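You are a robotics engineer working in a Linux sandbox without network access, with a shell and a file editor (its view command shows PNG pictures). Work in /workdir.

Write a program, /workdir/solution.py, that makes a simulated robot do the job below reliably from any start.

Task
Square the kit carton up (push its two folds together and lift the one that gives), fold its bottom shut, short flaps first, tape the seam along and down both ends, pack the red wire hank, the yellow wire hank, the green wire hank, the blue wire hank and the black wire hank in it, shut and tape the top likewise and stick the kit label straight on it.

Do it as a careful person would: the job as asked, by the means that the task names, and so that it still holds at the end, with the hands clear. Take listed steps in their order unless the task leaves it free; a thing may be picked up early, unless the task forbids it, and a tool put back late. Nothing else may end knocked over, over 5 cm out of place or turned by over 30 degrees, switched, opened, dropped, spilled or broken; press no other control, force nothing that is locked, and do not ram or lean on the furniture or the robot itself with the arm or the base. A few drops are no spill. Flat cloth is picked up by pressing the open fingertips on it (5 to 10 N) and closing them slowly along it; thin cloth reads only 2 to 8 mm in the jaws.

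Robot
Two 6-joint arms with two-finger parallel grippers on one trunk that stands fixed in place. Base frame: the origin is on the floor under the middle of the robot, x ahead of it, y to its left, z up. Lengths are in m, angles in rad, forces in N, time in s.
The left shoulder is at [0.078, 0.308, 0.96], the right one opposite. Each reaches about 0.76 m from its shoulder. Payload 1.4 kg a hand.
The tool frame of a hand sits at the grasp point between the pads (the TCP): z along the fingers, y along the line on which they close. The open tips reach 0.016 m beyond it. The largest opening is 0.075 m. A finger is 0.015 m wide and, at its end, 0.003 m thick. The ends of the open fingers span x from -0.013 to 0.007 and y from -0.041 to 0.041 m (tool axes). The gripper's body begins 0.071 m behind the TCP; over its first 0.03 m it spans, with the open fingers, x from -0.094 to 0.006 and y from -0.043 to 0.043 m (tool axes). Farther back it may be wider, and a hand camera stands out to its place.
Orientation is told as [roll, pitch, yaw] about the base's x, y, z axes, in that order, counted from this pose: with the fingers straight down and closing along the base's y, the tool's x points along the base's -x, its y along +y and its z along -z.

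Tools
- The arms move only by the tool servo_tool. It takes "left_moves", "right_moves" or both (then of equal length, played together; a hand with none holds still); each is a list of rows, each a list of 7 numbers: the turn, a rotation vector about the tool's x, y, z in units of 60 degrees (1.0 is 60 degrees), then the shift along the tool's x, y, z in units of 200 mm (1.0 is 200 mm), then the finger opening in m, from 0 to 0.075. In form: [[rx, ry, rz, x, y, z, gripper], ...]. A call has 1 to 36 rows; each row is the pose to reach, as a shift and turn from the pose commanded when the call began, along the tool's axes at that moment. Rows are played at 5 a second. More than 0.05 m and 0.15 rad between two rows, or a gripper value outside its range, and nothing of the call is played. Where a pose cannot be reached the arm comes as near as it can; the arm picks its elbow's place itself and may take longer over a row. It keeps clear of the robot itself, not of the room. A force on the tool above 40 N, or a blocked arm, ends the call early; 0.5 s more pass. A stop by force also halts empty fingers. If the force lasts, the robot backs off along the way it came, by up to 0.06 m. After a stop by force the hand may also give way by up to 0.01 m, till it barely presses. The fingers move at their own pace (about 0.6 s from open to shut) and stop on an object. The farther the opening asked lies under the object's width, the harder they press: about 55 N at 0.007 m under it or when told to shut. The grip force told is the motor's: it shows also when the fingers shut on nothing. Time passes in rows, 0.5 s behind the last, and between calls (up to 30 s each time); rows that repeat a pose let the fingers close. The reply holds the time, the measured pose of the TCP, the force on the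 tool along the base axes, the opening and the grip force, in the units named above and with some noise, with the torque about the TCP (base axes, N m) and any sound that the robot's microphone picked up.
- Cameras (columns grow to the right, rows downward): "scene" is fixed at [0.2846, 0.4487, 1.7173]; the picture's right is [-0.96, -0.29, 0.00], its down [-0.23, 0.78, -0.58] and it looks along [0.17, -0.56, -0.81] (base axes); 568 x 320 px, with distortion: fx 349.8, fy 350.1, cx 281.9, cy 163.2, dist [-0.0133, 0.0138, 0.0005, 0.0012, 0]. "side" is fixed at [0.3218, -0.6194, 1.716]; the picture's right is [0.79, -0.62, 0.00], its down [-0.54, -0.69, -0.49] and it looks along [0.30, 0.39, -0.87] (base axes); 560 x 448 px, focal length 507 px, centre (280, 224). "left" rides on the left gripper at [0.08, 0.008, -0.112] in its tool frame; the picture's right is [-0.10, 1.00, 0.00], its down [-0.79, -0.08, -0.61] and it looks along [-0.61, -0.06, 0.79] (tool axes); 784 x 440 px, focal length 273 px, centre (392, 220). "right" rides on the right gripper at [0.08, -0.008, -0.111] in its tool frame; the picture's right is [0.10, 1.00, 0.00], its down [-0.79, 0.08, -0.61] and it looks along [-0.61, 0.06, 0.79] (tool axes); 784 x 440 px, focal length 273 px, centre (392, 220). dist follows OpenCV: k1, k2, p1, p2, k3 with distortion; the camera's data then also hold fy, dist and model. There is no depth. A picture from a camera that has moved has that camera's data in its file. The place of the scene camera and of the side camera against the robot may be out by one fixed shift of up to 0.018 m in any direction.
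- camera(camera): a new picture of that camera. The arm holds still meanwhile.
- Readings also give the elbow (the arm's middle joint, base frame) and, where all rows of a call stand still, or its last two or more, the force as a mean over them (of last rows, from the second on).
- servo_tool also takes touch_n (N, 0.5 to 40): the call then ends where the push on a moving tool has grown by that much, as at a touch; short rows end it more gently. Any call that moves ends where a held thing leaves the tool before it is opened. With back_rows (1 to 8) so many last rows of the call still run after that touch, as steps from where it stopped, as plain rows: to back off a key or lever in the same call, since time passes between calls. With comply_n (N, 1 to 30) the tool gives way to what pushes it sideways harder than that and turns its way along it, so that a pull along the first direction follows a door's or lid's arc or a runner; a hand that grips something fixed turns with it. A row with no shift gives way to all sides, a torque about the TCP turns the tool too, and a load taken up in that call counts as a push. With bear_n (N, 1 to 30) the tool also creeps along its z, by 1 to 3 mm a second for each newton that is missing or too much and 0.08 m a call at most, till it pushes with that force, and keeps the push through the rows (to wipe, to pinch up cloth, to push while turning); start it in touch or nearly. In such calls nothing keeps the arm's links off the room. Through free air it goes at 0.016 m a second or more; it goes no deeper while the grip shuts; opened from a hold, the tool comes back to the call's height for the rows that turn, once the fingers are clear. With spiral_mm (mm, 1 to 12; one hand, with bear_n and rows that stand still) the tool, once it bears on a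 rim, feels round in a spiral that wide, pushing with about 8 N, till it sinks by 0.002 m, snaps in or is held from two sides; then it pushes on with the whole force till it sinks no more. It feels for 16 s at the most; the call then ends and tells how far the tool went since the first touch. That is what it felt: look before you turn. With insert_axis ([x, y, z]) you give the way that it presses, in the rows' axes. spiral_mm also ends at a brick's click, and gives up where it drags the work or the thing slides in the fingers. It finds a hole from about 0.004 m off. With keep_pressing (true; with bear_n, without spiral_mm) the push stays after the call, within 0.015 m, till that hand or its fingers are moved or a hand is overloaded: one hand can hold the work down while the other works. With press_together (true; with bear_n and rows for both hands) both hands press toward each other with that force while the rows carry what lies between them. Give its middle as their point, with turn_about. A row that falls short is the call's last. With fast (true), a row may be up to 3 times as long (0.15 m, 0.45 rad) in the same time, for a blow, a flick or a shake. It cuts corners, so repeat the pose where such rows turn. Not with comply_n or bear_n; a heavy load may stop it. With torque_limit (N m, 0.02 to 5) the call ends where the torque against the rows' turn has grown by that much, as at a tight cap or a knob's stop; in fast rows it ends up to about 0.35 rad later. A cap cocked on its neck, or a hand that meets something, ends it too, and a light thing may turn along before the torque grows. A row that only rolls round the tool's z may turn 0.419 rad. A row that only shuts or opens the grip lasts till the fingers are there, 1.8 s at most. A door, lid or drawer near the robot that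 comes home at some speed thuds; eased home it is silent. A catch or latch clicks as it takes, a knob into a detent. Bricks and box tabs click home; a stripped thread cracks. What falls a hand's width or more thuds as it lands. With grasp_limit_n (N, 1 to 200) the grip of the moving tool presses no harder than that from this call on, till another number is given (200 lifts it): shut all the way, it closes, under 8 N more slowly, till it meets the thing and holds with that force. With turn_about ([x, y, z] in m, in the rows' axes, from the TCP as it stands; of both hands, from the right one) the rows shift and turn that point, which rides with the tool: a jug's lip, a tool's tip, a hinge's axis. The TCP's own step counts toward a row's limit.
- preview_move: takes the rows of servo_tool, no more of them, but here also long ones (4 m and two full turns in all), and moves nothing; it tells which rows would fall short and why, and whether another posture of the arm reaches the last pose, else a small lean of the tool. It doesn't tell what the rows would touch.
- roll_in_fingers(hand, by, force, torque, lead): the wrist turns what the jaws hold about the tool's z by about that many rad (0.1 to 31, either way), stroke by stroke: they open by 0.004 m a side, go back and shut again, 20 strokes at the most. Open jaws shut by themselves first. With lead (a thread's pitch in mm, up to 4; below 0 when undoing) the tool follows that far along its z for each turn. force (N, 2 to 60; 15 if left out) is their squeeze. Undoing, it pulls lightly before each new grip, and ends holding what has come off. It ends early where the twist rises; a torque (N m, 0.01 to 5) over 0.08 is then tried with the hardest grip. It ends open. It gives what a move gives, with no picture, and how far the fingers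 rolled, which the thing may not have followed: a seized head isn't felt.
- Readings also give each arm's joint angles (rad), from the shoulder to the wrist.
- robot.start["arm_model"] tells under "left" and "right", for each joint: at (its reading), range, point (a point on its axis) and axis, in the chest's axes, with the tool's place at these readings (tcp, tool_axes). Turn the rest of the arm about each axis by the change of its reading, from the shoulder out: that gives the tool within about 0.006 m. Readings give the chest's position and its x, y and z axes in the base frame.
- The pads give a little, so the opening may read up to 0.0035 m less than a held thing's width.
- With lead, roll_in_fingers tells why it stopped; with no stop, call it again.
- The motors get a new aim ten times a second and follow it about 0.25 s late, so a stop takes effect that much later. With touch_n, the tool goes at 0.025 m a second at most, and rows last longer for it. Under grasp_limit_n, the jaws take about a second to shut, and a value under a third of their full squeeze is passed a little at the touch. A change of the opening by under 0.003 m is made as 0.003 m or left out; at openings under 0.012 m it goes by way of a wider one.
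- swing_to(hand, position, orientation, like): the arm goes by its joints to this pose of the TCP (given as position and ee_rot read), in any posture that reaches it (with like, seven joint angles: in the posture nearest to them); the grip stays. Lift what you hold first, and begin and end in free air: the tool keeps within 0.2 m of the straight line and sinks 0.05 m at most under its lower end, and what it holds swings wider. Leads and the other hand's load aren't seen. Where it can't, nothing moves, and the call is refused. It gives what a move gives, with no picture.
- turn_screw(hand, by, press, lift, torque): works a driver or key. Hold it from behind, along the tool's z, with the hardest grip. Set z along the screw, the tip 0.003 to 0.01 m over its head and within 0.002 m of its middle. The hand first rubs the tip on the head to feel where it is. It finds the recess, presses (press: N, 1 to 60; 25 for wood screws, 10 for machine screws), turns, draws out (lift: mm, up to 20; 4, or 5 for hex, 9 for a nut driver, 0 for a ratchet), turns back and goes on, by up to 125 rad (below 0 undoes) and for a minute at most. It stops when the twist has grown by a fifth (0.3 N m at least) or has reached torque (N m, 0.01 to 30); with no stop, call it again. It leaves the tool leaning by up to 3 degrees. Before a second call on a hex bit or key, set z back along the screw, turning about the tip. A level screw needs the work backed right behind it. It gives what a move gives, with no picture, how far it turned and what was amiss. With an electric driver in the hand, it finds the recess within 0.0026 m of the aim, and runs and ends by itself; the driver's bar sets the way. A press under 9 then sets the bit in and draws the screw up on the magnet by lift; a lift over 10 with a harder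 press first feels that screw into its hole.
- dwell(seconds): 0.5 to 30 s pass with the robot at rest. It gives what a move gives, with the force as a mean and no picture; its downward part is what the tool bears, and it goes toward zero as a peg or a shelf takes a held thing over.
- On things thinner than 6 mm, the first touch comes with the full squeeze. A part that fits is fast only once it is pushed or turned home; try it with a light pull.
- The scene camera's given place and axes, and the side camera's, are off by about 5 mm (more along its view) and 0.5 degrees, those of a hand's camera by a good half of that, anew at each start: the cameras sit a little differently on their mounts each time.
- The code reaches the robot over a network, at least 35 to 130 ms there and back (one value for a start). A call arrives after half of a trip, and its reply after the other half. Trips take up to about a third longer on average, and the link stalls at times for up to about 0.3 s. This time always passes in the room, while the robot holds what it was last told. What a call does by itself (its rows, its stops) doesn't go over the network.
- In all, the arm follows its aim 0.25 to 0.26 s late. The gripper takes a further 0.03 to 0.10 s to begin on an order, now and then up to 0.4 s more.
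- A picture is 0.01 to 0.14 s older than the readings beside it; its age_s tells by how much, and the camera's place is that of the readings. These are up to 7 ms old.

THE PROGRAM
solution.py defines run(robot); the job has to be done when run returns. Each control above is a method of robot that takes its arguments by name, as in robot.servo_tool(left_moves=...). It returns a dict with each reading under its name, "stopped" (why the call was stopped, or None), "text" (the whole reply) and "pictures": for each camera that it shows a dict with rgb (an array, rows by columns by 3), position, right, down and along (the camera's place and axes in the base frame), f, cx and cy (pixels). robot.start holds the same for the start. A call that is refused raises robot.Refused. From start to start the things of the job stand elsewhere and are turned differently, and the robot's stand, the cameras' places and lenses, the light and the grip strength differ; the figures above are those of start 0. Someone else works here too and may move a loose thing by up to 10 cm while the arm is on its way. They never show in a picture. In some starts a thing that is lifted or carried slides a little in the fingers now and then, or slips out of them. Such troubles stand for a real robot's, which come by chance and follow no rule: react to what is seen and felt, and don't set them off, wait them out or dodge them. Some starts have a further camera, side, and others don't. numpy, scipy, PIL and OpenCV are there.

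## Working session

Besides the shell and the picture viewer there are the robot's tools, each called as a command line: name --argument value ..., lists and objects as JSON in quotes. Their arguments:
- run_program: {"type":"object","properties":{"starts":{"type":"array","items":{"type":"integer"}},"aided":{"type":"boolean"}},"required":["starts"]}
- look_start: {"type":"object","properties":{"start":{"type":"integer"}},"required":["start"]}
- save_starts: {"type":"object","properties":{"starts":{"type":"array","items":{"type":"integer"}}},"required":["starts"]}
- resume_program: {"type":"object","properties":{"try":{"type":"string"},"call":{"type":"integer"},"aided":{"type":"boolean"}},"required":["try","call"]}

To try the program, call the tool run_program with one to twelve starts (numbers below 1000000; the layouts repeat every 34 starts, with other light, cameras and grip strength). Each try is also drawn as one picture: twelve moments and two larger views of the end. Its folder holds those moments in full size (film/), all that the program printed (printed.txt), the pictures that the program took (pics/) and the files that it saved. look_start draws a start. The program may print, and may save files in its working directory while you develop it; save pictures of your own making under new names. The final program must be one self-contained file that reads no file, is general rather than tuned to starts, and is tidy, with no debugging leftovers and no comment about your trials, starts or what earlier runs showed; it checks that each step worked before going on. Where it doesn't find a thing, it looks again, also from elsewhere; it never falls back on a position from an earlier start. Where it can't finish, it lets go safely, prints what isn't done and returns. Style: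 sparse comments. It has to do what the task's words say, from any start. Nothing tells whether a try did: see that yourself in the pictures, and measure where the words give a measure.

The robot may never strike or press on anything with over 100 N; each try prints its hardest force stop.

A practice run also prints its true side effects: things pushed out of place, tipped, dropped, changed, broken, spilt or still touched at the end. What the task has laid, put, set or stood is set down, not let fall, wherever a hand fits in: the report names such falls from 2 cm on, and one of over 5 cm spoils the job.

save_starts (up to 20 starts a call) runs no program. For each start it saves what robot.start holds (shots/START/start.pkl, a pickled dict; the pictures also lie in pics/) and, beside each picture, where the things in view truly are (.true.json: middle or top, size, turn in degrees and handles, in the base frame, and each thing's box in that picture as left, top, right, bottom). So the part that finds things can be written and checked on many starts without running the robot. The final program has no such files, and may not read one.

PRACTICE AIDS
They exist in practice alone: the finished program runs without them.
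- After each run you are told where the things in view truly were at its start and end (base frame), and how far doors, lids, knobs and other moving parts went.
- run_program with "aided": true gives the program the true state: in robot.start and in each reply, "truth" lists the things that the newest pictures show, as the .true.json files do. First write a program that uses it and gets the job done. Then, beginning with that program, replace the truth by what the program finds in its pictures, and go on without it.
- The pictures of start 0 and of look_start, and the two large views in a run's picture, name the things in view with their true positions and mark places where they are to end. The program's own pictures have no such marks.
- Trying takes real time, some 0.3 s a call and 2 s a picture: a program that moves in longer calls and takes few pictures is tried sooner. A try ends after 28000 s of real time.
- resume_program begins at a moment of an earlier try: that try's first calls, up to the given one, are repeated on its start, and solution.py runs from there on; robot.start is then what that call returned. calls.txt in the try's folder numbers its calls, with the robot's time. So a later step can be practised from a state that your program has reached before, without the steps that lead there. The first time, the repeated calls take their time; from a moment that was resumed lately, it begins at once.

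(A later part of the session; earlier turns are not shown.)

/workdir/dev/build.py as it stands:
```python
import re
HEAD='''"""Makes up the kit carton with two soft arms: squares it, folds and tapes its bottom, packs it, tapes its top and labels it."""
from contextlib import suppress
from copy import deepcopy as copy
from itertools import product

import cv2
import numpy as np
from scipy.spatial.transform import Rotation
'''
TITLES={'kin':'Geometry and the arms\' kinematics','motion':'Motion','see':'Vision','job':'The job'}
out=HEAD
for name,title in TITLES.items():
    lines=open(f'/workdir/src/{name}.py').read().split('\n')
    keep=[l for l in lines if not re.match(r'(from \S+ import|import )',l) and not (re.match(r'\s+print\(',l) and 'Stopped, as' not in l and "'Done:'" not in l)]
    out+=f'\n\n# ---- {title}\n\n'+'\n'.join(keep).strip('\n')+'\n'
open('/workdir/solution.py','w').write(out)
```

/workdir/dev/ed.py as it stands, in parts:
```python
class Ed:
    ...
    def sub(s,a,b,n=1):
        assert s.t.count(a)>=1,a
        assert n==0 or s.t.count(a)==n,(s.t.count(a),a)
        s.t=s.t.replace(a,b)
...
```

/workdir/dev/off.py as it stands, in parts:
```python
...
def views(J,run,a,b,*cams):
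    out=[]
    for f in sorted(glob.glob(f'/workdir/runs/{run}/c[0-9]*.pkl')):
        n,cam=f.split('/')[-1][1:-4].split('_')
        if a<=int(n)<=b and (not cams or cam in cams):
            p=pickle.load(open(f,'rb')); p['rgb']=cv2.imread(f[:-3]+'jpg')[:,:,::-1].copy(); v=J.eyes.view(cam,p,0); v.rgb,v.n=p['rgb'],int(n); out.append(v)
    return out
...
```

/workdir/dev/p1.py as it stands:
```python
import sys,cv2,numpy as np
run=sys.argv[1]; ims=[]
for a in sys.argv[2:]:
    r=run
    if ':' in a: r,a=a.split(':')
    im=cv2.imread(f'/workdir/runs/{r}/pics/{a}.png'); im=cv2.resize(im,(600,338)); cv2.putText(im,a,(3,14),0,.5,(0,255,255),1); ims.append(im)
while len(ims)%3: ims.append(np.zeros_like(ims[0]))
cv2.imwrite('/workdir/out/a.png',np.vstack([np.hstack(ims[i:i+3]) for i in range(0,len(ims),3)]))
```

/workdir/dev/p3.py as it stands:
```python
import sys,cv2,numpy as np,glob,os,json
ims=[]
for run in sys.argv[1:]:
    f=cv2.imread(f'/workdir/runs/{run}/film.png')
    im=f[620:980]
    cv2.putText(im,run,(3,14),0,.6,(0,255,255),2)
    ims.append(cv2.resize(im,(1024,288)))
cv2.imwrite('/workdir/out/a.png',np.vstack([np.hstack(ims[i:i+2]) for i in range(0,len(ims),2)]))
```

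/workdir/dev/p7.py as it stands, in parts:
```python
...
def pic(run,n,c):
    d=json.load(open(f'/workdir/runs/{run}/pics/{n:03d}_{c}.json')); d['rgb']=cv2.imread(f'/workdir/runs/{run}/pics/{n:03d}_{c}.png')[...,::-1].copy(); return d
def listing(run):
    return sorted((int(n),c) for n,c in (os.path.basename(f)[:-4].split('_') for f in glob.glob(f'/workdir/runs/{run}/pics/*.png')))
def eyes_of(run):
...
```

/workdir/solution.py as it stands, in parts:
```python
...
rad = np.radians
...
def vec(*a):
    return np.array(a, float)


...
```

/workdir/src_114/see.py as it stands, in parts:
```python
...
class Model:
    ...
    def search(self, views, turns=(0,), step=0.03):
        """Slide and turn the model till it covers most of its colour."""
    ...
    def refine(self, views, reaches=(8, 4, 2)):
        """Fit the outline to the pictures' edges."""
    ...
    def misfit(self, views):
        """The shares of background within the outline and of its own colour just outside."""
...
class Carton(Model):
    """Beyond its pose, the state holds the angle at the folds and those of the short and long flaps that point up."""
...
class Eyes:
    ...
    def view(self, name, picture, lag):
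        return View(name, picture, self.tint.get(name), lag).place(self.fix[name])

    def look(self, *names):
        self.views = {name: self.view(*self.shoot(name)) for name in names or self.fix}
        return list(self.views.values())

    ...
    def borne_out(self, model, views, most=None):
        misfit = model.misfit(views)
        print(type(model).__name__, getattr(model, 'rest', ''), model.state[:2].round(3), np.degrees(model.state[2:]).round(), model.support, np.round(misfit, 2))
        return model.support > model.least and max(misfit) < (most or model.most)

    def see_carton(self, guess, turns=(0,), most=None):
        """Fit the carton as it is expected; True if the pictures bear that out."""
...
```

```bash
cd /workdir; sed -n '/def fold_long/,/^    def /p' src/job.py; sed -n '/def seal/,/^    def /p' src/job.py; cat dev/p25.py
```

```text
    def fold_long(self):
        """Shut the long flaps and leave the left fingers lying across both."""
        rig, eyes, L, R = self.rig, self.eyes, self.left, self.right
        for _ in range(3):
            if self.fold_pair(True, 92, self.spot, seam_at(R, self.spot, eyes.carton.sealed)):
                w, shut = self.lid()[2], copy(eyes.carton)
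                rig.move({L: [self.bar(0.025, 0.008, 2, -0.005, 40), self.bar(0.02, 0.008, 2), self.bar(-0.015, 0.007, 2), self.bar(-0.015, 0, 3)]}, step=0.015)
                self.hold_down()
                rig.move({R: [(R.p + 0.04 * Z - 0.03 * w, None, None), (R.p + 0.1 * Z - 0.12 * w, None, OPEN)]})
                shut.state[4:] = np.pi / 2
                if eyes.see_carton(shut, most=0.35) and eyes.carton.state[4:].min() > rad(78):
                    return
                self.let_go_of_lid()
            self.find_flaps([5, 7], (45, 10))
            if eyes.carton.state[[4, 6]].min() < rad(84) and eyes.carton.state[[5, 7]].max() < rad(25):
                self.fold_short()
        raise Failed('the long flaps cannot be shut')

    def let_go_of_lid(self):
    def seal(self):
        rig, eyes, L, R = self.rig, self.eyes, self.left, self.right
        shut = False
        for push in (6, 6.5, 7, 7, 7):
            self.take_gun()
            if self.tape_far_half(push):
                self.tape_near_half(push)
                self.put_gun_back()
                if self.seam_taped():
                    shut = True
                    if self.ends_taped():
                        return
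            else:
                self.roll((self.roller()[0] + 0.005, 0.04, 28), step=0.02)
                self.put_gun_back()
                if eyes.see_carton(eyes.carton, most=0.35) and norm(eyes.carton.origin - self.spot) < 0.025:
                    continue
                self.let_go_of_lid()
            if shut:
                self.overlook(eyes.carton.origin, 0.27)
                self.locate()
                self.carry_box(self.spot, seam_at(R, self.spot, eyes.carton.sealed), exactly=True)
                self.fly({L: self.bar(-0.015, 0.06), R: self.home(R)}, self.hinge_height() + 0.08)
                rig.move({L: [self.bar(-0.015, 0.005), self.bar(-0.015, 0, 3)]}, step=0.015)
                self.hold_down()
            else:
                self.find_flaps([5, 7], (45, 10))
                self.fold_long()
        raise Failed('the tape does not lie as it should')

    def tip_over(self):
from p7 import *
run='114_start196'; E=eyes_of(run); L=listing(run)
for n in (436,461,486):
    views=[E.view(c,pic(run,m,c),0) for m,c in L if n<=m<n+4]
    E.look=lambda *a:views
    shut=Carton('upright',vec(0.433,-0.131,0.74),rad(9),sealed=True); shut.state[4:]=np.pi/2; E.carton=shut
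    m=copy(shut).search(views,(0,)); print(n,'search',m.state[:2].round(3),np.degrees(m.state[2:]).round())
    m.refine(views); print('  refine',m.state[:2].round(3),np.degrees(m.state[2:]).round(),m.support,np.round(m.misfit(views),2),[np.round(m.misfit([v]),2) for v in views])
    print('  ',E.see_carton(shut,most=0.35),np.degrees(E.carton.state[2:]).round())
ims=[]
for v,c in zip(views,('left','right','scene','side')):
    im=pic(run,486+len(ims),c)['rgb'][...,::-1].copy(); im[v.masks['card']]=(0.5*im[v.masks['card']]+(0,100,0)).astype('u1')
    for part in m.parts(m.state): cv2.polylines(im,[cv2.convexHull(v.project(part).astype('i4'))],True,(0,0,255))
    ims.append(cv2.resize(im,(784,440)))
cv2.imwrite('/workdir/out/a.png',np.vstack([np.hstack(ims[:2]),np.hstack(ims[2:])]))
```

```bash
cd /workdir; sed -n 550,575p src/see.py; sed -n '/def misfit/,/^    def /p' src/see.py; grep -n "def look" -A12 src/see.py; sed -n '/def tape_far_half/,/^    def /p' src/job.py
```

```text
        self.front = np.percentile(xs[free[:, (ys > -0.4) & (ys < 0.2)].argmax(0)], 25) - 0.018
        self.side = np.percentile(ys[::-1][free[(xs > self.front + 0.03) & (xs < 0.6), ::-1].argmax(1)], 75) + 0.018
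        self.board = []
        cells = GRID + TABLE * Z
        known = (clearance(cells, self.hank_blocks() + self.fixtures()) < 0.05) | (clearance(cells, self.carton.blocks()) < 0.02)
        taken = morph(~free & ~known, cv2.MORPH_OPEN, 2) & (GRID[..., 0] > self.front + 0.25)
        taken[-1] = True
        feet = np.c_[xs[taken.argmax(0)], ys + 0.17][np.abs(ys + 0.17) < 0.15]
        back, angle = max((np.percentile(feet @ (1, np.tan(a)), 10), a) for a in rad(np.arange(-20, 21, 4)))
        self.board = [block(vec(back + 0.012, -0.17, 0) + 0.15 * az(angle), TABLE + 0.1, az(angle), (0.15, 0.25))]

    def borne_out(self, model, views, most=None):
        misfit = model.misfit(views)
        print(type(model).__name__, getattr(model, 'rest', ''), model.state[:2].round(3), np.degrees(model.state[2:]).round(), model.support, np.round(misfit, 2))
        return model.support > model.least and max(misfit) < (most or model.most)

    def see_carton(self, guess, turns=(0,), most=None):
        """Fit the carton as it is expected; True if the pictures bear that out."""
        views, self.carton = self.look(), guess
        found = copy(guess).search(views, turns).refine(views)
        if not self.borne_out(found, views, most):
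            return False
        self.carton = found
        return True

    def find_carton(self, shapes):
    def misfit(self, views):
        """The shares of background within the outline and of its own colour just outside."""
        within, around = np.ones(2), np.ones(2)
        for view in views:
            canvas = np.zeros(view.bright.shape, 'u1')
            for part in self.parts(self.state):
                cv2.fillConvexPoly(canvas, cv2.convexHull(np.clip(view.project(part).round(), -3e4, 3e4).astype('i4')), 1)
            own, behind = self.masks(view)
            inner = morph(canvas, cv2.MORPH_ERODE, 2)
            ring = morph(canvas, cv2.MORPH_DILATE, 6) & ~morph(canvas, cv2.MORPH_DILATE, 2)
            within += behind[inner].sum(), own[inner].sum()
            around += own[ring].sum(), behind[ring].sum()
        return within[0] / within.sum(), around[0] / around.sum()


def between(corners, marks):
    a, b = corners[marks[:, 0].astype(int)], corners[marks[:, 1].astype(int)]
    return a + (b - a) * marks[:, 2:3]


def edge_misses(corners, view, marks, found):
    return ((view.project(between(corners, marks)) - found) * marks[:, 3:]).sum(1)


class Carton(Model):
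    """Beyond its pose, the state holds the angle at the folds and those of the short and long flaps that point up."""
    RESTS = {'lying': np.eye(3), 'inverted': turn(X, -np.pi / 2), 'upright': turn(X, np.pi / 2), 'on end': turn(Y, np.pi / 2)}

    def __init__(self, rest, middle, angle, walls=90, short=0, long=0, sealed=False, give=(8, 8, 8)):
456:    def look(self, *names):
457-        self.views = {name: self.view(*self.shoot(name)) for name in names or self.fix}
458-        return list(self.views.values())
459-
460-    def sight_hanks(self, views, radius):
461-        sightings = []
462-        for colour in COLOURS:
463-            found = [(view, colour, uv, p) for view in views for uv, p in view.hanks(colour)]
464-            if found:
465-                found = [found[i] for i in agreed([f[3] for f in found], radius)]
466-                weights = [(view.f[0] / norm(p - view.at)) ** 2 for view, _, _, p in found]
467-                self.hanks[colour] = np.average([f[3] for f in found], 0, weights)
468-                sightings += [f[:3] for f in found]
    def tape_far_half(self, push):
        """Stick the end on the far wall, roll up it and onto the seam. True if tape is heard to run off there."""
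        rig, box, L, R, s = self.rig, self.eyes.carton, self.left, self.right, self.lid()[1]
        self.trim = 0
        rig.move({R: [self.roller_pose(0.13, -0.066, 17)]}, step=0.02)
        rig.settle(R)
        self.hold_down(0.35)
        self.roll((0.112, -0.066, 17), (0.112, -0.066, 17, 0, -push, -0.004), step=0.006, hold=3)
        self.roll((0.112, -0.03, 20, -1.5, -push))
        box.state[:2] += np.clip(self.roller()[0] - 0.112, -0.05, 0) * s[:2]
        held = L.pos
        self.roll((0.112, -0.018, 21, -2), (0.115, 0.012, 25), (0.096, 0.012, 25))
        self.trim = 0
        heard = self.roll((0.094, 0.003, 25, 3), (0.09, 0, 25, 7, 0, 0.002))
        if self.roller()[2] < -0.012:
            return False
        heard += self.roll((0.07, 0, 26, 7, -2), (0.045, 0, 29, 7, -2), (0.042, 0, 29, 7, 0))
        box.state[:2] += (L.pos - held) @ s * s[:2]
        return 'rip' in heard

    def tape_near_half(self, push):
```

```bash
cd /workdir/dev; RUNS=$(cd ../runs; ls -d 114_start*); timeout 120 python p3.py $RUNS
```

```text
(no output)
```

View /workdir/out/a.png

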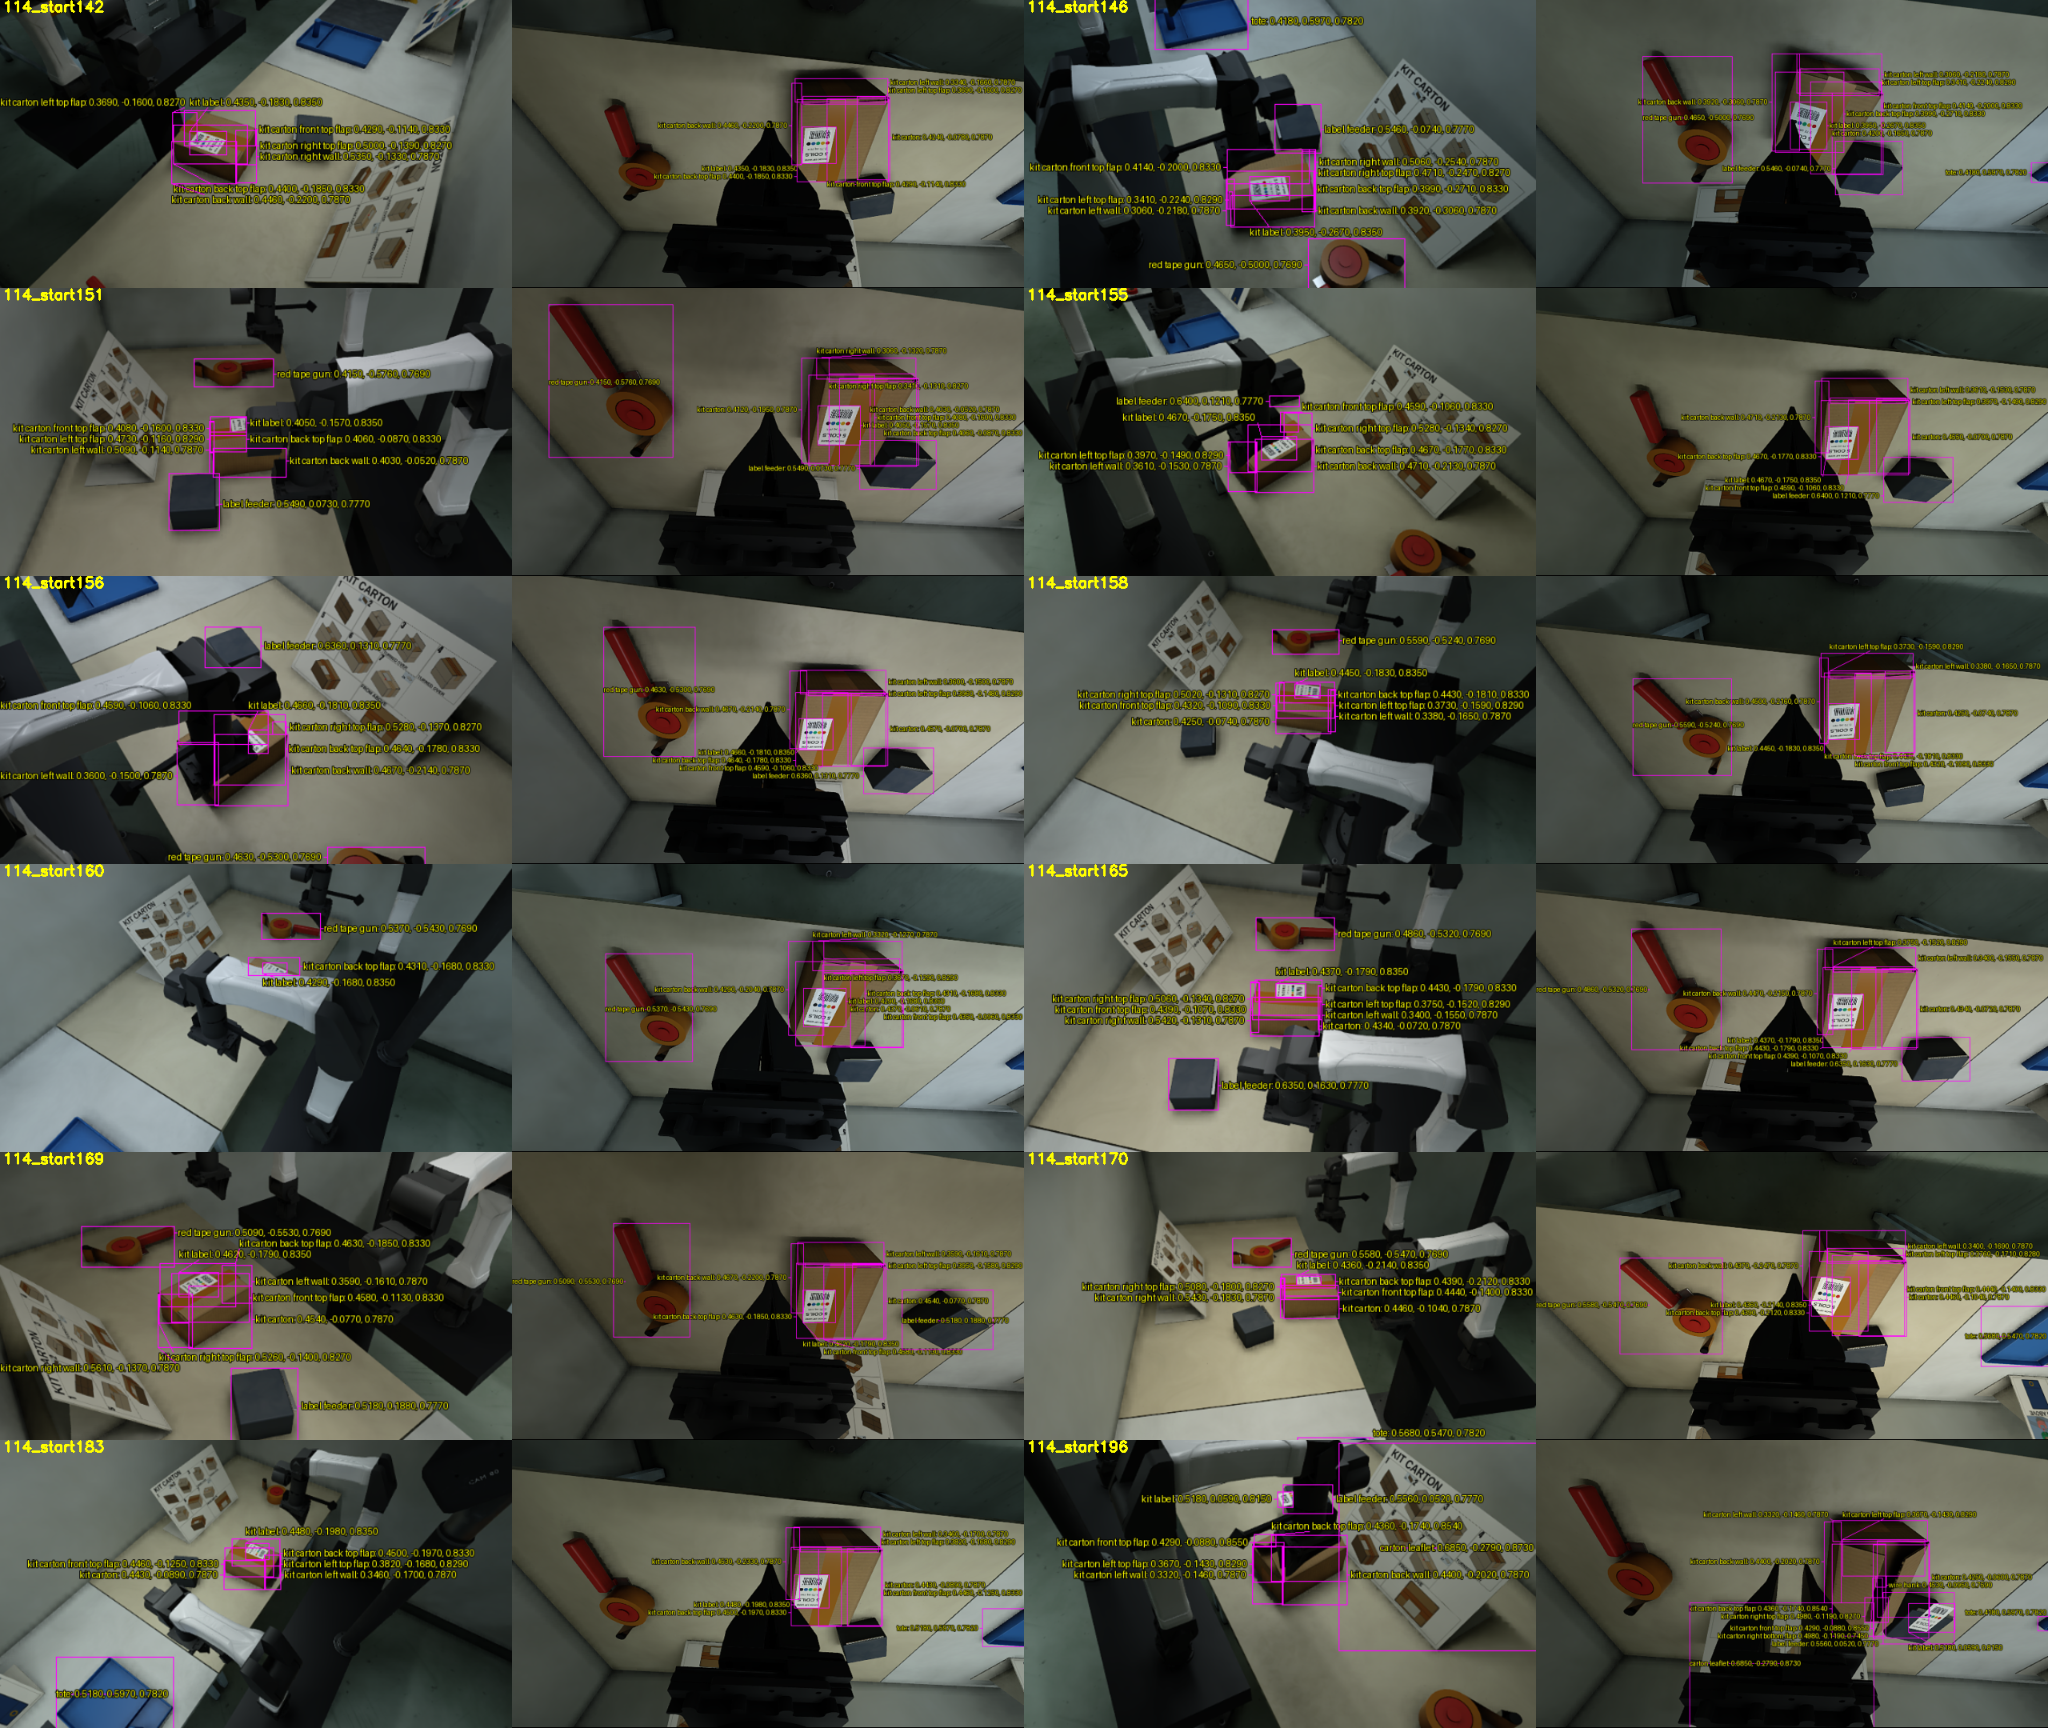

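```bash
cd /workdir/dev; grep -n "most, \|most =\|least" ../src/see.py | head; grep -n "def search" ../src/see.py; grep -n "see_carton" ../src/*.py; sed -n '/def take_gun/,/^    def /p' ../src/job.py; sed -n '/def roller(/,/^    def /p' ../src/job.py; (time python p25.py) 2>&1 | tail -14
```

```text
202:    least = np.ones(points.shape[:-1])
205:        least = np.minimum(least, distance(np.stack([side, points[..., 2] - top], -1)))
206:    return least
214:    colour, spread, least, most = 'card', (), 25, 0.25
393:    colour, least, most = 'red', 15, 0.35
405:    colour, height, least, most = 'white', LABEL_Z, 10, 0.45
564:        return model.support > model.least and max(misfit) < (most or model.most)
293:    def search(self, views, turns=(0,), step=0.03):
../src/job.py:128:        if self.eyes.see_carton(shapes[0], turns):
../src/job.py:589:            eyes.see_carton(eyes.carton)
../src/job.py:618:            if not eyes.see_carton(folded, most=0.12):
../src/job.py:651:                if eyes.see_carton(shut, most=0.35) and eyes.carton.state[4:].min() > rad(78):
../src/job.py:838:        if not eyes.see_carton(eyes.carton):
../src/job.py:875:                if eyes.see_carton(eyes.carton, most=0.35) and norm(eyes.carton.origin - self.spot) < 0.025:
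../src/job.py:949:        self.eyes.see_carton(box)
../src/job.py:1070:        self.eyes.see_carton(self.eyes.carton)
../src/see.py:566:    def see_carton(self, guess, turns=(0,), most=None):
    def take_gun(self):
        """Bring the gun over the box; lay it back and grip anew if it slides in the fingers."""
        for _ in range(6):
            lean, butt = self.lift_gun()
            self.gun_hand = on_handle(lean)
            self.carry_gun(self.roller_pose(0.13, 0.02, 28))
            slid = self.eyes.butt() - butt
            print('slid', slid, lean)
            if self.has_gun() and np.less(np.abs(slid), (32, 18)).all():
                self.gun_hand = on_handle(lean + slid[0] / 8)
                return
            self.put_gun_back()
        raise Failed('the tape gun does not stay in the fingers')

    def put_gun_back(self):
    def roller(self):
        """Where the roller is, in the terms of roller_pose: along, aside and up."""
        c, s, w = self.lid()
        p = np.array([s, w, Z]) @ (self.right.pos + self.right.rot @ self.gun_hand.T @ self.to_roller - c)
        return p + vec(0, roller_drift(p[0]), -0.012)

    def roll(self, *poses, **options):
436 search [ 0.426 -0.131] [ 7. 90. 90. 90. 90. 90.]
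  refine [ 0.429 -0.134] [ 8. 93. 90. 90. 90. 89.] 115 [0.03 0.38] [array([0.01, 0.71]), array([0.1 , 0.09]), array([0.02, 0.03]), array([0.03, 0.  ])]
   False [ 9. 90. 90. 90. 90. 90.]
461 search [ 0.426 -0.131] [ 7. 90. 90. 90. 90. 90.]
  refine [ 0.428 -0.133] [ 8. 93. 90. 90. 90. 89.] 116 [0.03 0.38] [array([0.01, 0.7 ]), array([0.08, 0.06]), array([0.02, 0.04]), array([0.03, 0.  ])]
   False [ 9. 90. 90. 90. 90. 90.]
486 search [ 0.426 -0.131] [ 7. 90. 90. 90. 90. 90.]
  refine [ 0.428 -0.133] [ 8. 93. 90. 90. 90. 89.] 109 [0.03 0.39] [array([0.01, 0.7 ]), array([0.09, 0.08]), array([0.02, 0.03]), array([0.03, 0.  ])]
   False [ 9. 90. 90. 90. 90. 90.]

real	0m2.510s
user	0m2.579s
sys	0m0.121s
```

```bash
cd /workdir/dev; RUNS=$(cd ../runs; ls -d 114_start*); timeout 120 python p4.py $RUNS; cat p4.py
```

```text
114_start142 [257, 527]
114_start146 []
114_start151 [257, 537]
114_start155 [268, 520]
114_start156 [258, 505]
114_start158 [256, 524, 595]
114_start160 [279, 538]
114_start165 [278, 539]
114_start169 [218, 478]
114_start170 []
114_start183 [293, 548]
114_start196 [247]
import sys,cv2,numpy as np,glob,os,json
rows=[]
def load(run,n,c,box=None):
    im=cv2.imread(f'/workdir/runs/{run}/pics/{n:03d}_{c}.png')
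    if box: im=im[box[0]:box[1],box[2]:box[3]]
    im=np.clip(255*(im/255.)**0.6,0,255).astype('u1')
    im=cv2.resize(im,(330,186)); cv2.putText(im,f'{run[-3:]}:{n}',(3,14),0,.5,(0,255,255),1); return im
for run in sys.argv[1:]:
    fs=sorted(glob.glob(f'/workdir/runs/{run}/pics/*.png'))
    nums={int(n):c for n,c in (os.path.basename(f)[:-4].split('_') for f in fs) if int(n)>0}
    ns=sorted(nums); row=[]
    far=[n for i,n in enumerate(ns) if nums[n]=='right' and nums.get(n-1)!='left' and n-ns[i-1]<=3 and nums[ns[i-1]] in('side','scene')
         and json.load(open(f'/workdir/runs/{run}/pics/{n:03d}_right.json'))['position'][0]>0.45 and json.load(open(f'/workdir/runs/{run}/pics/{n:03d}_right.json'))['position'][1]>-0.3]
    for n in far:
        near=max(m for m in ns if m<n and nums[m]=='right')
        row+=[load(run,near,'right',(0,260,160,620)),load(run,n,'right')]
    lone=[n for n in ns if nums[n]=='left' and nums.get(n+1)!='right']
    row=row[:4]
    while len(row)<4: row.append(np.zeros((186,330,3),'u1'))
    n=max(lone); m=min(k for k in ns if k>n and nums[k]=='left')
    row+=[load(run,n,'left',(0,260,160,620)),load(run,m,'left')]
    print(run,far)
    rows.append(np.hstack(row))
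cv2.imwrite('/workdir/out/a.png',np.vstack(rows))
```

View /workdir/out/a.png

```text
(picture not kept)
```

```bash
cd /workdir/dev; cat > e115.py <<'EOF'
from ed import Ed
with Ed('see.py') as e:
    e.sub('''    def find_carton(self, shapes):''','''    def see_held_carton(self, guess):
        """Likewise while the left hand bears on the lid, whose camera is then so near that the others may outvote it."""
        views, self.carton = self.look(), guess
        others = [view for name, view in self.views.items() if name != 'left']
        found = copy(guess).search(views).refine(views)
        if not (self.borne_out(found, views, 0.35) or self.borne_out(found, others, 0.18)):
            return False
        self.carton = found
        return True

    def find_carton(self, shapes):''')
with Ed('job.py') as e:
    e.sub("eyes.see_carton(shut, most=0.35)","eyes.see_held_carton(shut)")
    e.sub("eyes.see_carton(eyes.carton, most=0.35)","eyes.see_held_carton(eyes.carton)")
EOF
python e115.py && python build.py && diff final_114.py ../solution.py
cat > p26.py <<'EOF'
from p7 import *
import sys
for run,ns in (('114_start196',(436,461,486)),):
    E=eyes_of(run); L=listing(run)
    for n in ns:
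        E.views={c:E.view(c,pic(run,m,c),0) for m,c in L if n<=m<n+4}
        E.look=lambda *a:list(E.views.values())
        shut=Carton('upright',vec(0.433,-0.131,0.74),rad(9),sealed=True); shut.state[4:]=np.pi/2
        print(n,list(E.views),E.see_held_carton(shut),np.degrees(E.carton.state[2:]).round(),np.round(E.carton.misfit([v for k,v in E.views.items() if k!='left']),2))
print([x for x in listing('114_start196') if 400<x[0]<500])
print([x for x in listing('114_start170') if 150<x[0]<520 and x[1] in('left','right')])
EOF
python p26.py
```

```text
940a941,950
>     def see_held_carton(self, guess):
>         """Likewise while the left hand bears on the lid, whose camera is then so near that the others may outvote it."""
>         views, self.carton = self.look(), guess
>         others = [view for name, view in self.views.items() if name != 'left']
>         found = copy(guess).search(views).refine(views)
>         if not (self.borne_out(found, views, 0.35) or self.borne_out(found, others, 0.18)):
>             return False
>         self.carton = found
>         return True
> 
1646c1656
<                 if eyes.see_carton(shut, most=0.35) and eyes.carton.state[4:].min() > rad(78):
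---
>                 if eyes.see_held_carton(shut) and eyes.carton.state[4:].min() > rad(78):
1865c1875
<                 if eyes.see_carton(eyes.carton, most=0.35) and norm(eyes.carton.origin - self.spot) < 0.025:
---
>                 if eyes.see_held_carton(eyes.carton) and norm(eyes.carton.origin - self.spot) < 0.025:
436 ['left', 'right', 'scene', 'side'] True [ 8. 93. 90. 90. 90. 89.] [0.07 0.04]
461 ['left', 'right', 'scene', 'side'] True [ 8. 93. 90. 90. 90. 89.] [0.06 0.03]
486 ['left', 'right', 'scene', 'side'] True [ 8. 93. 90. 90. 90. 89.] [0.06 0.03]
[(401, 'right'), (402, 'scene'), (403, 'side'), (405, 'left'), (406, 'right'), (407, 'scene'), (408, 'side'), (416, 'left'), (417, 'right'), (418, 'scene'), (419, 'side'), (421, 'left'), (422, 'right'), (423, 'scene'), (424, 'side'), (436, 'left'), (437, 'right'), (438, 'scene'), (439, 'side'), (442, 'left'), (443, 'right'), (444, 'scene'), (445, 'side'), (447, 'left'), (448, 'right'), (449, 'scene'), (450, 'side'), (461, 'left'), (462, 'right'), (463, 'scene'), (464, 'side'), (467, 'left'), (468, 'right'), (469, 'scene'), (470, 'side'), (472, 'left'), (473, 'right'), (474, 'scene'), (475, 'side'), (486, 'left'), (487, 'right'), (488, 'scene'), (489, 'side'), (492, 'left'), (493, 'right'), (494, 'scene'), (495, 'side')]
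[(151, 'left'), (152, 'right'), (156, 'left'), (157, 'right'), (191, 'left'), (192, 'right'), (196, 'left'), (197, 'right'), (209, 'left'), (210, 'right'), (215, 'left'), (216, 'right'), (229, 'left'), (230, 'right'), (234, 'left'), (235, 'right'), (245, 'left'), (246, 'right'), (250, 'left'), (251, 'right'), (265, 'left'), (266, 'right'), (272, 'left'), (273, 'right'), (285, 'left'), (286, 'right'), (292, 'left'), (293, 'right'), (301, 'right'), (304, 'right'), (326, 'left'), (327, 'right'), (333, 'left'), (334, 'right'), (342, 'right'), (345, 'right'), (365, 'left'), (366, 'right'), (372, 'left'), (373, 'right'), (381, 'right'), (384, 'right'), (403, 'left'), (404, 'right'), (410, 'left'), (411, 'right'), (415, 'left'), (416, 'right'), (424, 'left'), (425, 'right'), (429, 'left'), (430, 'right'), (443, 'left'), (444, 'right'), (449, 'left'), (450, 'right'), (458, 'right'), (461, 'right'), (495, 'left'), (496, 'right'), (500, 'right'), (503, 'left'), (504, 'right'), (513, 'left'), (514, 'right'), (518, 'left'), (519, 'right')]
```

```bash
cd /workdir; sed -n '/def lift_gun/,/^    def /p' src/job.py; sed -n '/def roll(/,/^    def /p' src/job.py; sed -n '/def roller_pose/,/^    def /p' src/job.py; sed -n '/^def on_handle/,/^$/p' src/job.py; cat runs/114_start170/printed.txt | head -30
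```

```text
    def lift_gun(self):
        """Grip it by its handle and lift it; gives the hand's lean on it and where its butt showed."""
        rig, eyes, R = self.rig, self.eyes, self.right
        for attempt in range(8):
            gun = eyes.gun
            rig.travel({R: [(*self.gun_pose(gun, 0.13), OPEN)]})
            rig.settle(R)
            if not eyes.see_fixture('gun', eyes.find_gun):
                rig.travel({R: [self.gaze(R, gun.origin + 0.05 * (attempt % 3 - 1) * Y, 0.33)]})
                eyes.see_fixture('gun', eyes.find_gun)
                continue
            print('gun moved', eyes.gun.state - gun.state)
            if gun.gap(eyes.gun) > 0.02:
                continue
            p, rot = self.gun_pose(eyes.gun, 0.2)
            if R.arm.ik(p, R.arm.eased(p, rot))[1] < -0.02:
                self.drag(R, at_height(eyes.gun.origin, TABLE + 0.054), 9, eyes.carton.blocks(), SAFE)
                eyes.see_fixture('gun', eyes.find_gun)
                self.gun_astray = True
                continue
            if not self.gun_rest or not self.gun_astray and self.gun_rest.gap(eyes.gun) > 0.035:
                self.gun_rest = eyes.gun
            rig.go(R, *self.gun_pose(eyes.gun, 0.06))
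            rig.settle(R)
            rig.go(R, *self.gun_pose(eyes.gun), step=0.015)
            rig.go(R, g=0, hold=3)
            if not self.has_gun():
                rig.go(R, g=OPEN, hold=3)
                rig.go(R, R.p + 0.1 * Z)
                continue
            butt = eyes.butt()
            ahead, _, up = (R.pos - eyes.gun.origin) @ eyes.gun.axes
            grip, lean = vec(ahead, GRIP[1], up + 0.0035), np.degrees(np.arcsin(R.rot[:, 2] @ eyes.gun.axes[:, 0]))
            # jaws that come down askew turn the gun part of the way toward their own lean
            lean -= 0.4 * short_of(3, np.degrees(np.arcsin(abs(R.rot[2, 1]))))
            self.to_roller = ROLLER - grip
            R.weight = 4.5, on_handle(lean).T @ (vec(-0.005, -0.01, 0.026) - grip)
            rig.go(R, R.p + 0.2 * Z)
            if self.has_gun():
                return lean, butt
            self.put_gun_back()
        raise Failed('the tape gun cannot be gripped')

    def take_gun(self):
    def roll(self, *poses, **options):
        """Move the roller through these poses and steer it back toward the seam; gives what was heard."""
        self.rig.heard = ''
        self.rig.move({self.right: [self.roller_pose(*pose) for pose in poses]}, **{'step': 0.008, **options})
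        print('roller', self.roller())
        self.trim = np.clip(self.trim - 0.5 * self.roller()[1], -0.012, 0.012)
        return self.rig.heard

    def tape_far_half(self, push):
    def roller_pose(self, along, up, tilt, down=0, ahead=0, aside=0.0):
        """Waypoint with the gun's roller on the seam, pressing down and ahead with these forces."""
        c, s, w = self.lid()
        e1, e2 = leaning(s, tilt), leaning(s, tilt + 90)
        G, force = np.column_stack([e1, e2, cross(e1, e2)]), ahead * s - down * Z
        lever = G @ self.to_roller
        return c + along * s + (aside + self.trim - roller_drift(along)) * w + (0.012 + up) * Z - lever, G @ self.gun_hand, None, np.r_[force, cross(lever, force)]

    def roller(self):
def on_handle(lean=40):
    """The hand's axes in those of the tape gun."""
    return tool_axes(leaning(X, lean), y=Y)

Done: find the things
Done: square the carton up
Done: fold its bottom shut
Done: tape its bottom
Done: pack the hanks
Done: fold its top shut
Done: tape its top
Done: stick the label on
Done: leave the tape gun in its place
```

```bash
cd /workdir/dev; cat > p27.py <<'EOF'
from p7 import *
for run,ns,mid in (('114_start196',(416,421,442,447,467,492),(0.433,-0.131)),):
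    E=eyes_of(run); L=listing(run)
    for n in ns:
        E.views={c:E.view(c,pic(run,m,c),0) for m,c in L if n<=m<n+4}
        E.look=lambda *a:list(E.views.values())
        shut=Carton('upright',vec(*mid,0.74),rad(9),sealed=True); shut.state[4:]=np.pi/2
        ok=E.see_held_carton(shut)
        print(n,list(E.views),ok,np.degrees(E.carton.state[2:]).round(),'accepted' if ok and E.carton.state[4:].min()>rad(78) else 'refused',np.round(E.carton.misfit([v for k,v in E.views.items() if k!='left']),2))
EOF
python p27.py; python p1.py 114_start170 301_right 304_right 326_left 342_right 345_right 365_left 381_right 384_right 403_left 458_right 461_right 496_right 500_right; sed -n 300,330p ../runs/114_start170/calls.txt | cut -c1-200
```

```text
416 ['left', 'right', 'scene', 'side'] False [ 9. 90. 90. 90. 90. 90.] refused [0.02 0.53]
421 ['left', 'right', 'scene', 'side'] False [ 9. 90. 90. 90. 90. 90.] refused [0.01 0.44]
442 ['left', 'right', 'scene', 'side'] True [ 9. 93. 90. 92. 90. 91.] accepted [0.   0.13]
447 ['left', 'right', 'scene', 'side'] True [10. 92. 90. 88. 90. 78.] refused [0.   0.16]
467 ['left', 'right', 'scene', 'side'] True [ 9. 93. 90. 93. 90. 89.] accepted [0.   0.14]
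492 ['left', 'right', 'scene', 'side'] True [ 9. 93. 90. 93. 90. 90.] accepted [0.   0.13]
300 433.4 s camera
301 433.6 s camera
302 435.3 s servo_tool
303 436.5 s servo_tool
304 437.8 s servo_tool
305 439.4 s servo_tool
306 441.2 s servo_tool
307 441.3 s camera
308 444.2 s servo_tool
309 449.9 s servo_tool
310 450.0 s camera
311 451.9 s servo_tool
312 452.9 s servo_tool
313 453.9 s servo_tool
314 456.6 s servo_tool
315 458.4 s servo_tool
316 461.2 s servo_tool
317 462.7 s servo_tool
318 465.3 s servo_tool
319 466.7 s servo_tool
320 472.5 s servo_tool
321 474.1 s servo_tool
322 475.9 s servo_tool
323 477.1 s servo_tool
324 478.9 s servo_tool
325 480.1 s servo_tool
326 481.8 s servo_tool
327 483.6 s servo_tool
328 483.7 s camera
329 483.9 s camera
330 484.0 s camera
```

View /workdir/out/a.png

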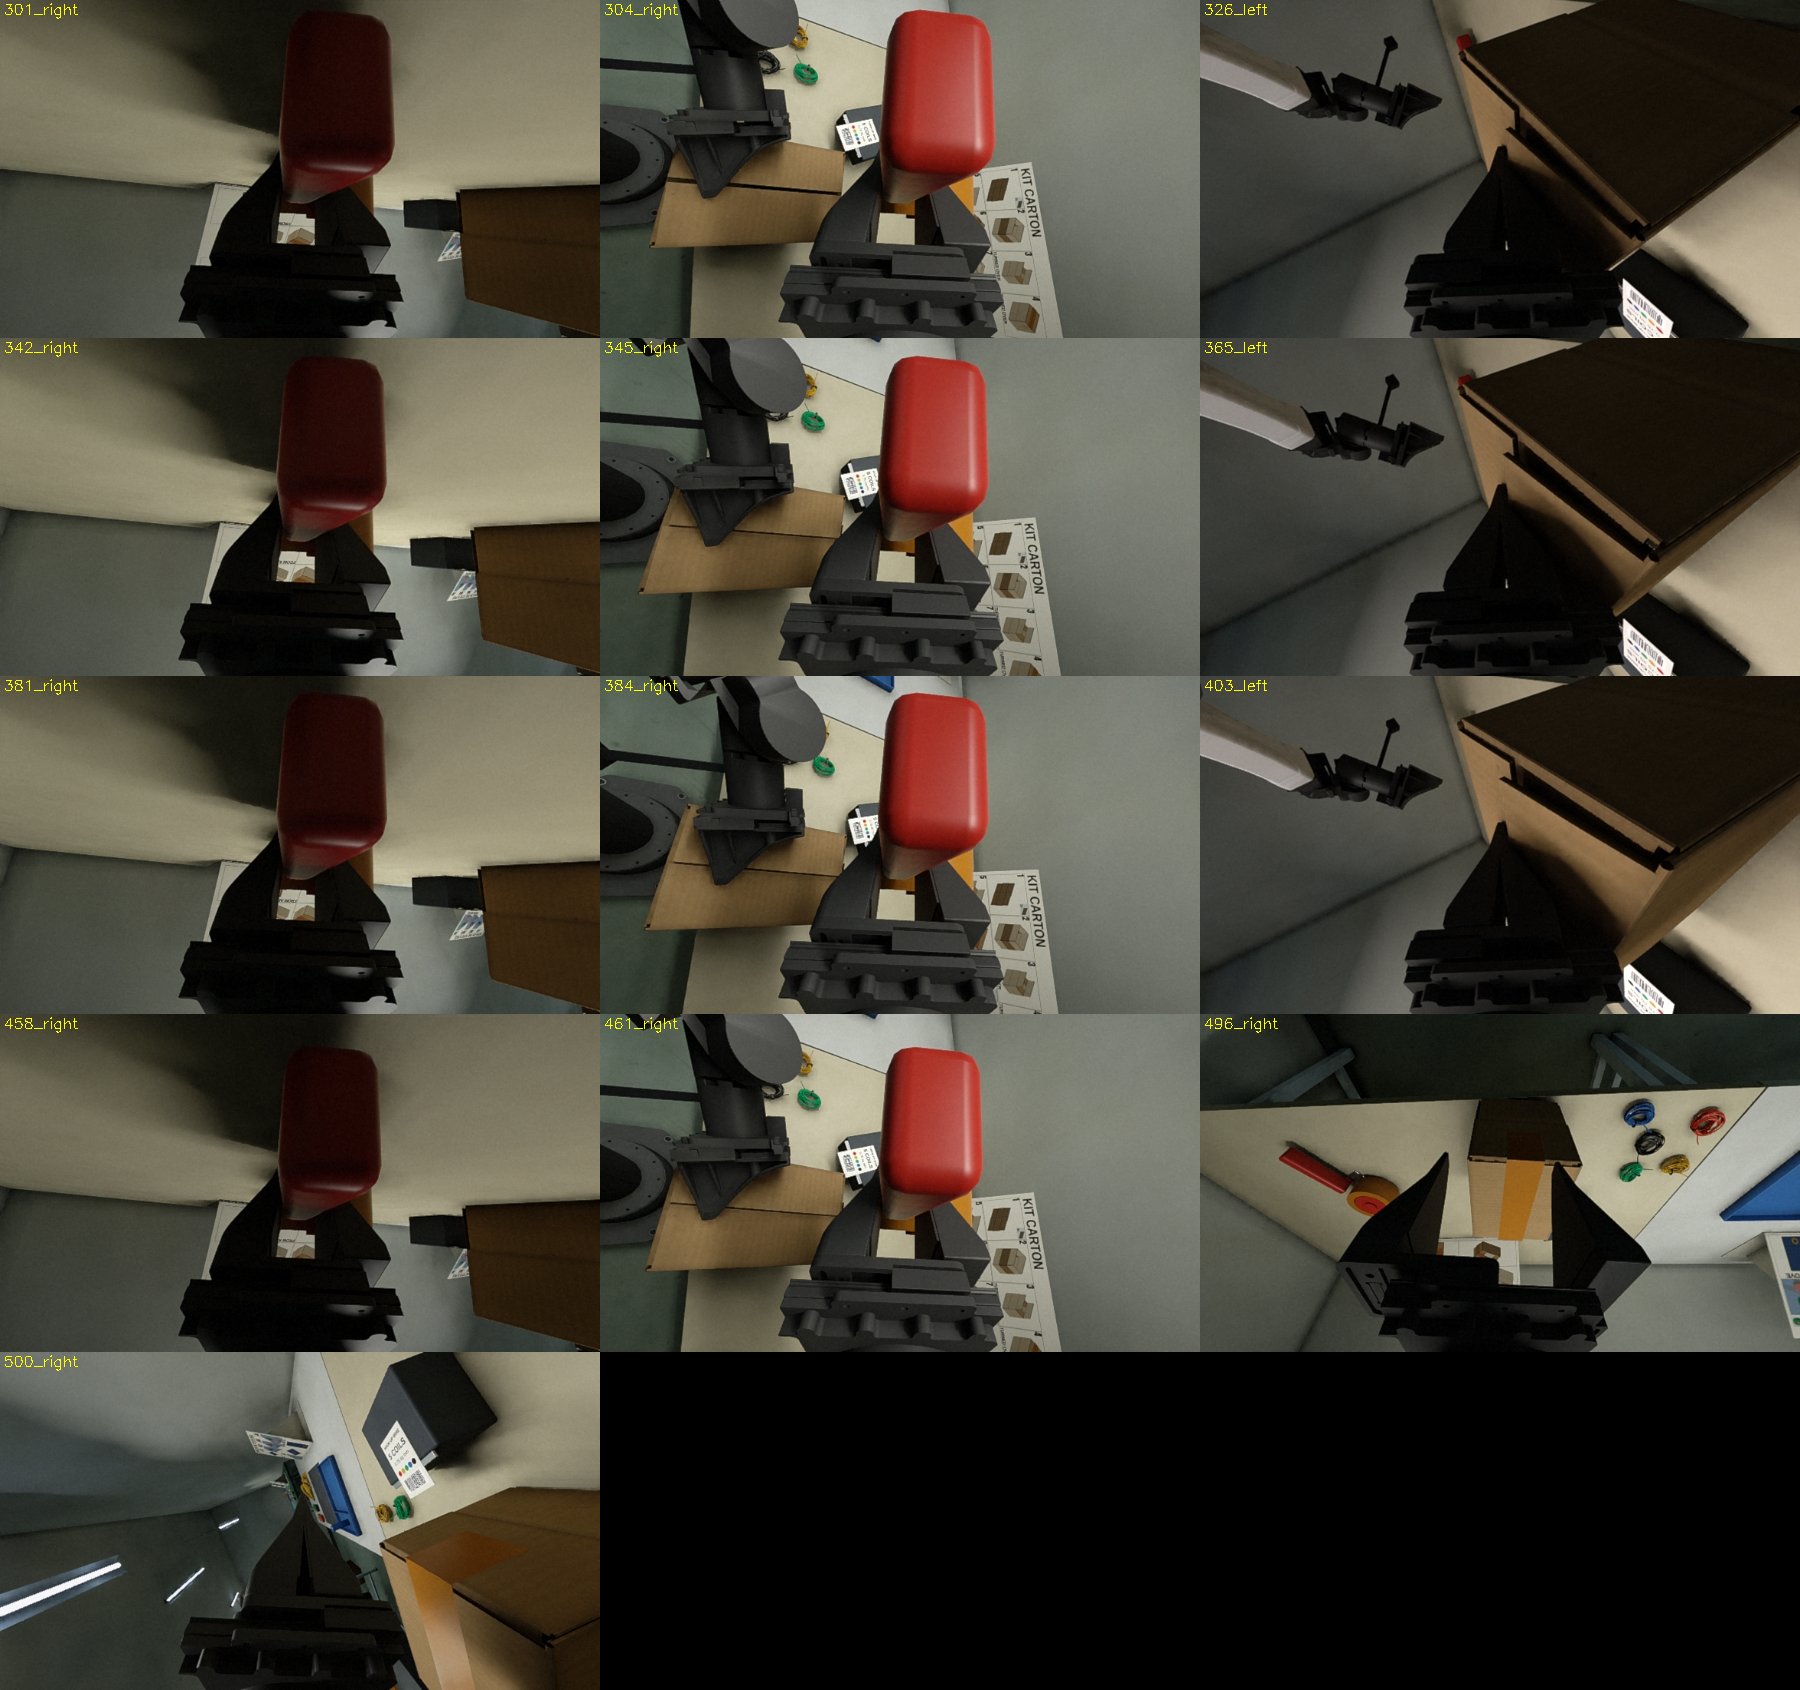

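```bash
cd /workdir/dev; cat > e116.py <<'EOF'
from ed import Ed
with Ed('see.py') as e:
    e.sub("self.borne_out(found, others, 0.18)","self.borne_out(found, others, 0.11)")
EOF
python e116.py && python build.py; python p26.py | head -3; cat >> p27.py <<'EOF'
        E.carton=shut; print('    old rule',E.see_carton(shut,most=0.35),np.round(E.carton.misfit(E.look()),2))
EOF
python p27.py
```

```text
436 ['left', 'right', 'scene', 'side'] True [ 8. 93. 90. 90. 90. 89.] [0.07 0.04]
461 ['left', 'right', 'scene', 'side'] True [ 8. 93. 90. 90. 90. 89.] [0.06 0.03]
486 ['left', 'right', 'scene', 'side'] True [ 8. 93. 90. 90. 90. 89.] [0.06 0.03]
416 ['left', 'right', 'scene', 'side'] False [ 9. 90. 90. 90. 90. 90.] refused [0.02 0.53]
    old rule False [0.02 0.51]
421 ['left', 'right', 'scene', 'side'] False [ 9. 90. 90. 90. 90. 90.] refused [0.01 0.44]
    old rule False [0.01 0.46]
442 ['left', 'right', 'scene', 'side'] True [ 9. 93. 90. 92. 90. 91.] accepted [0.   0.13]
    old rule True [0.   0.14]
447 ['left', 'right', 'scene', 'side'] True [10. 92. 90. 88. 90. 78.] refused [0.   0.16]
    old rule True [0.   0.16]
467 ['left', 'right', 'scene', 'side'] True [ 9. 93. 90. 93. 90. 89.] accepted [0.   0.14]
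    old rule True [0.   0.13]
492 ['left', 'right', 'scene', 'side'] True [ 9. 93. 90. 93. 90. 90.] accepted [0.   0.13]
    old rule True [0.   0.13]
```

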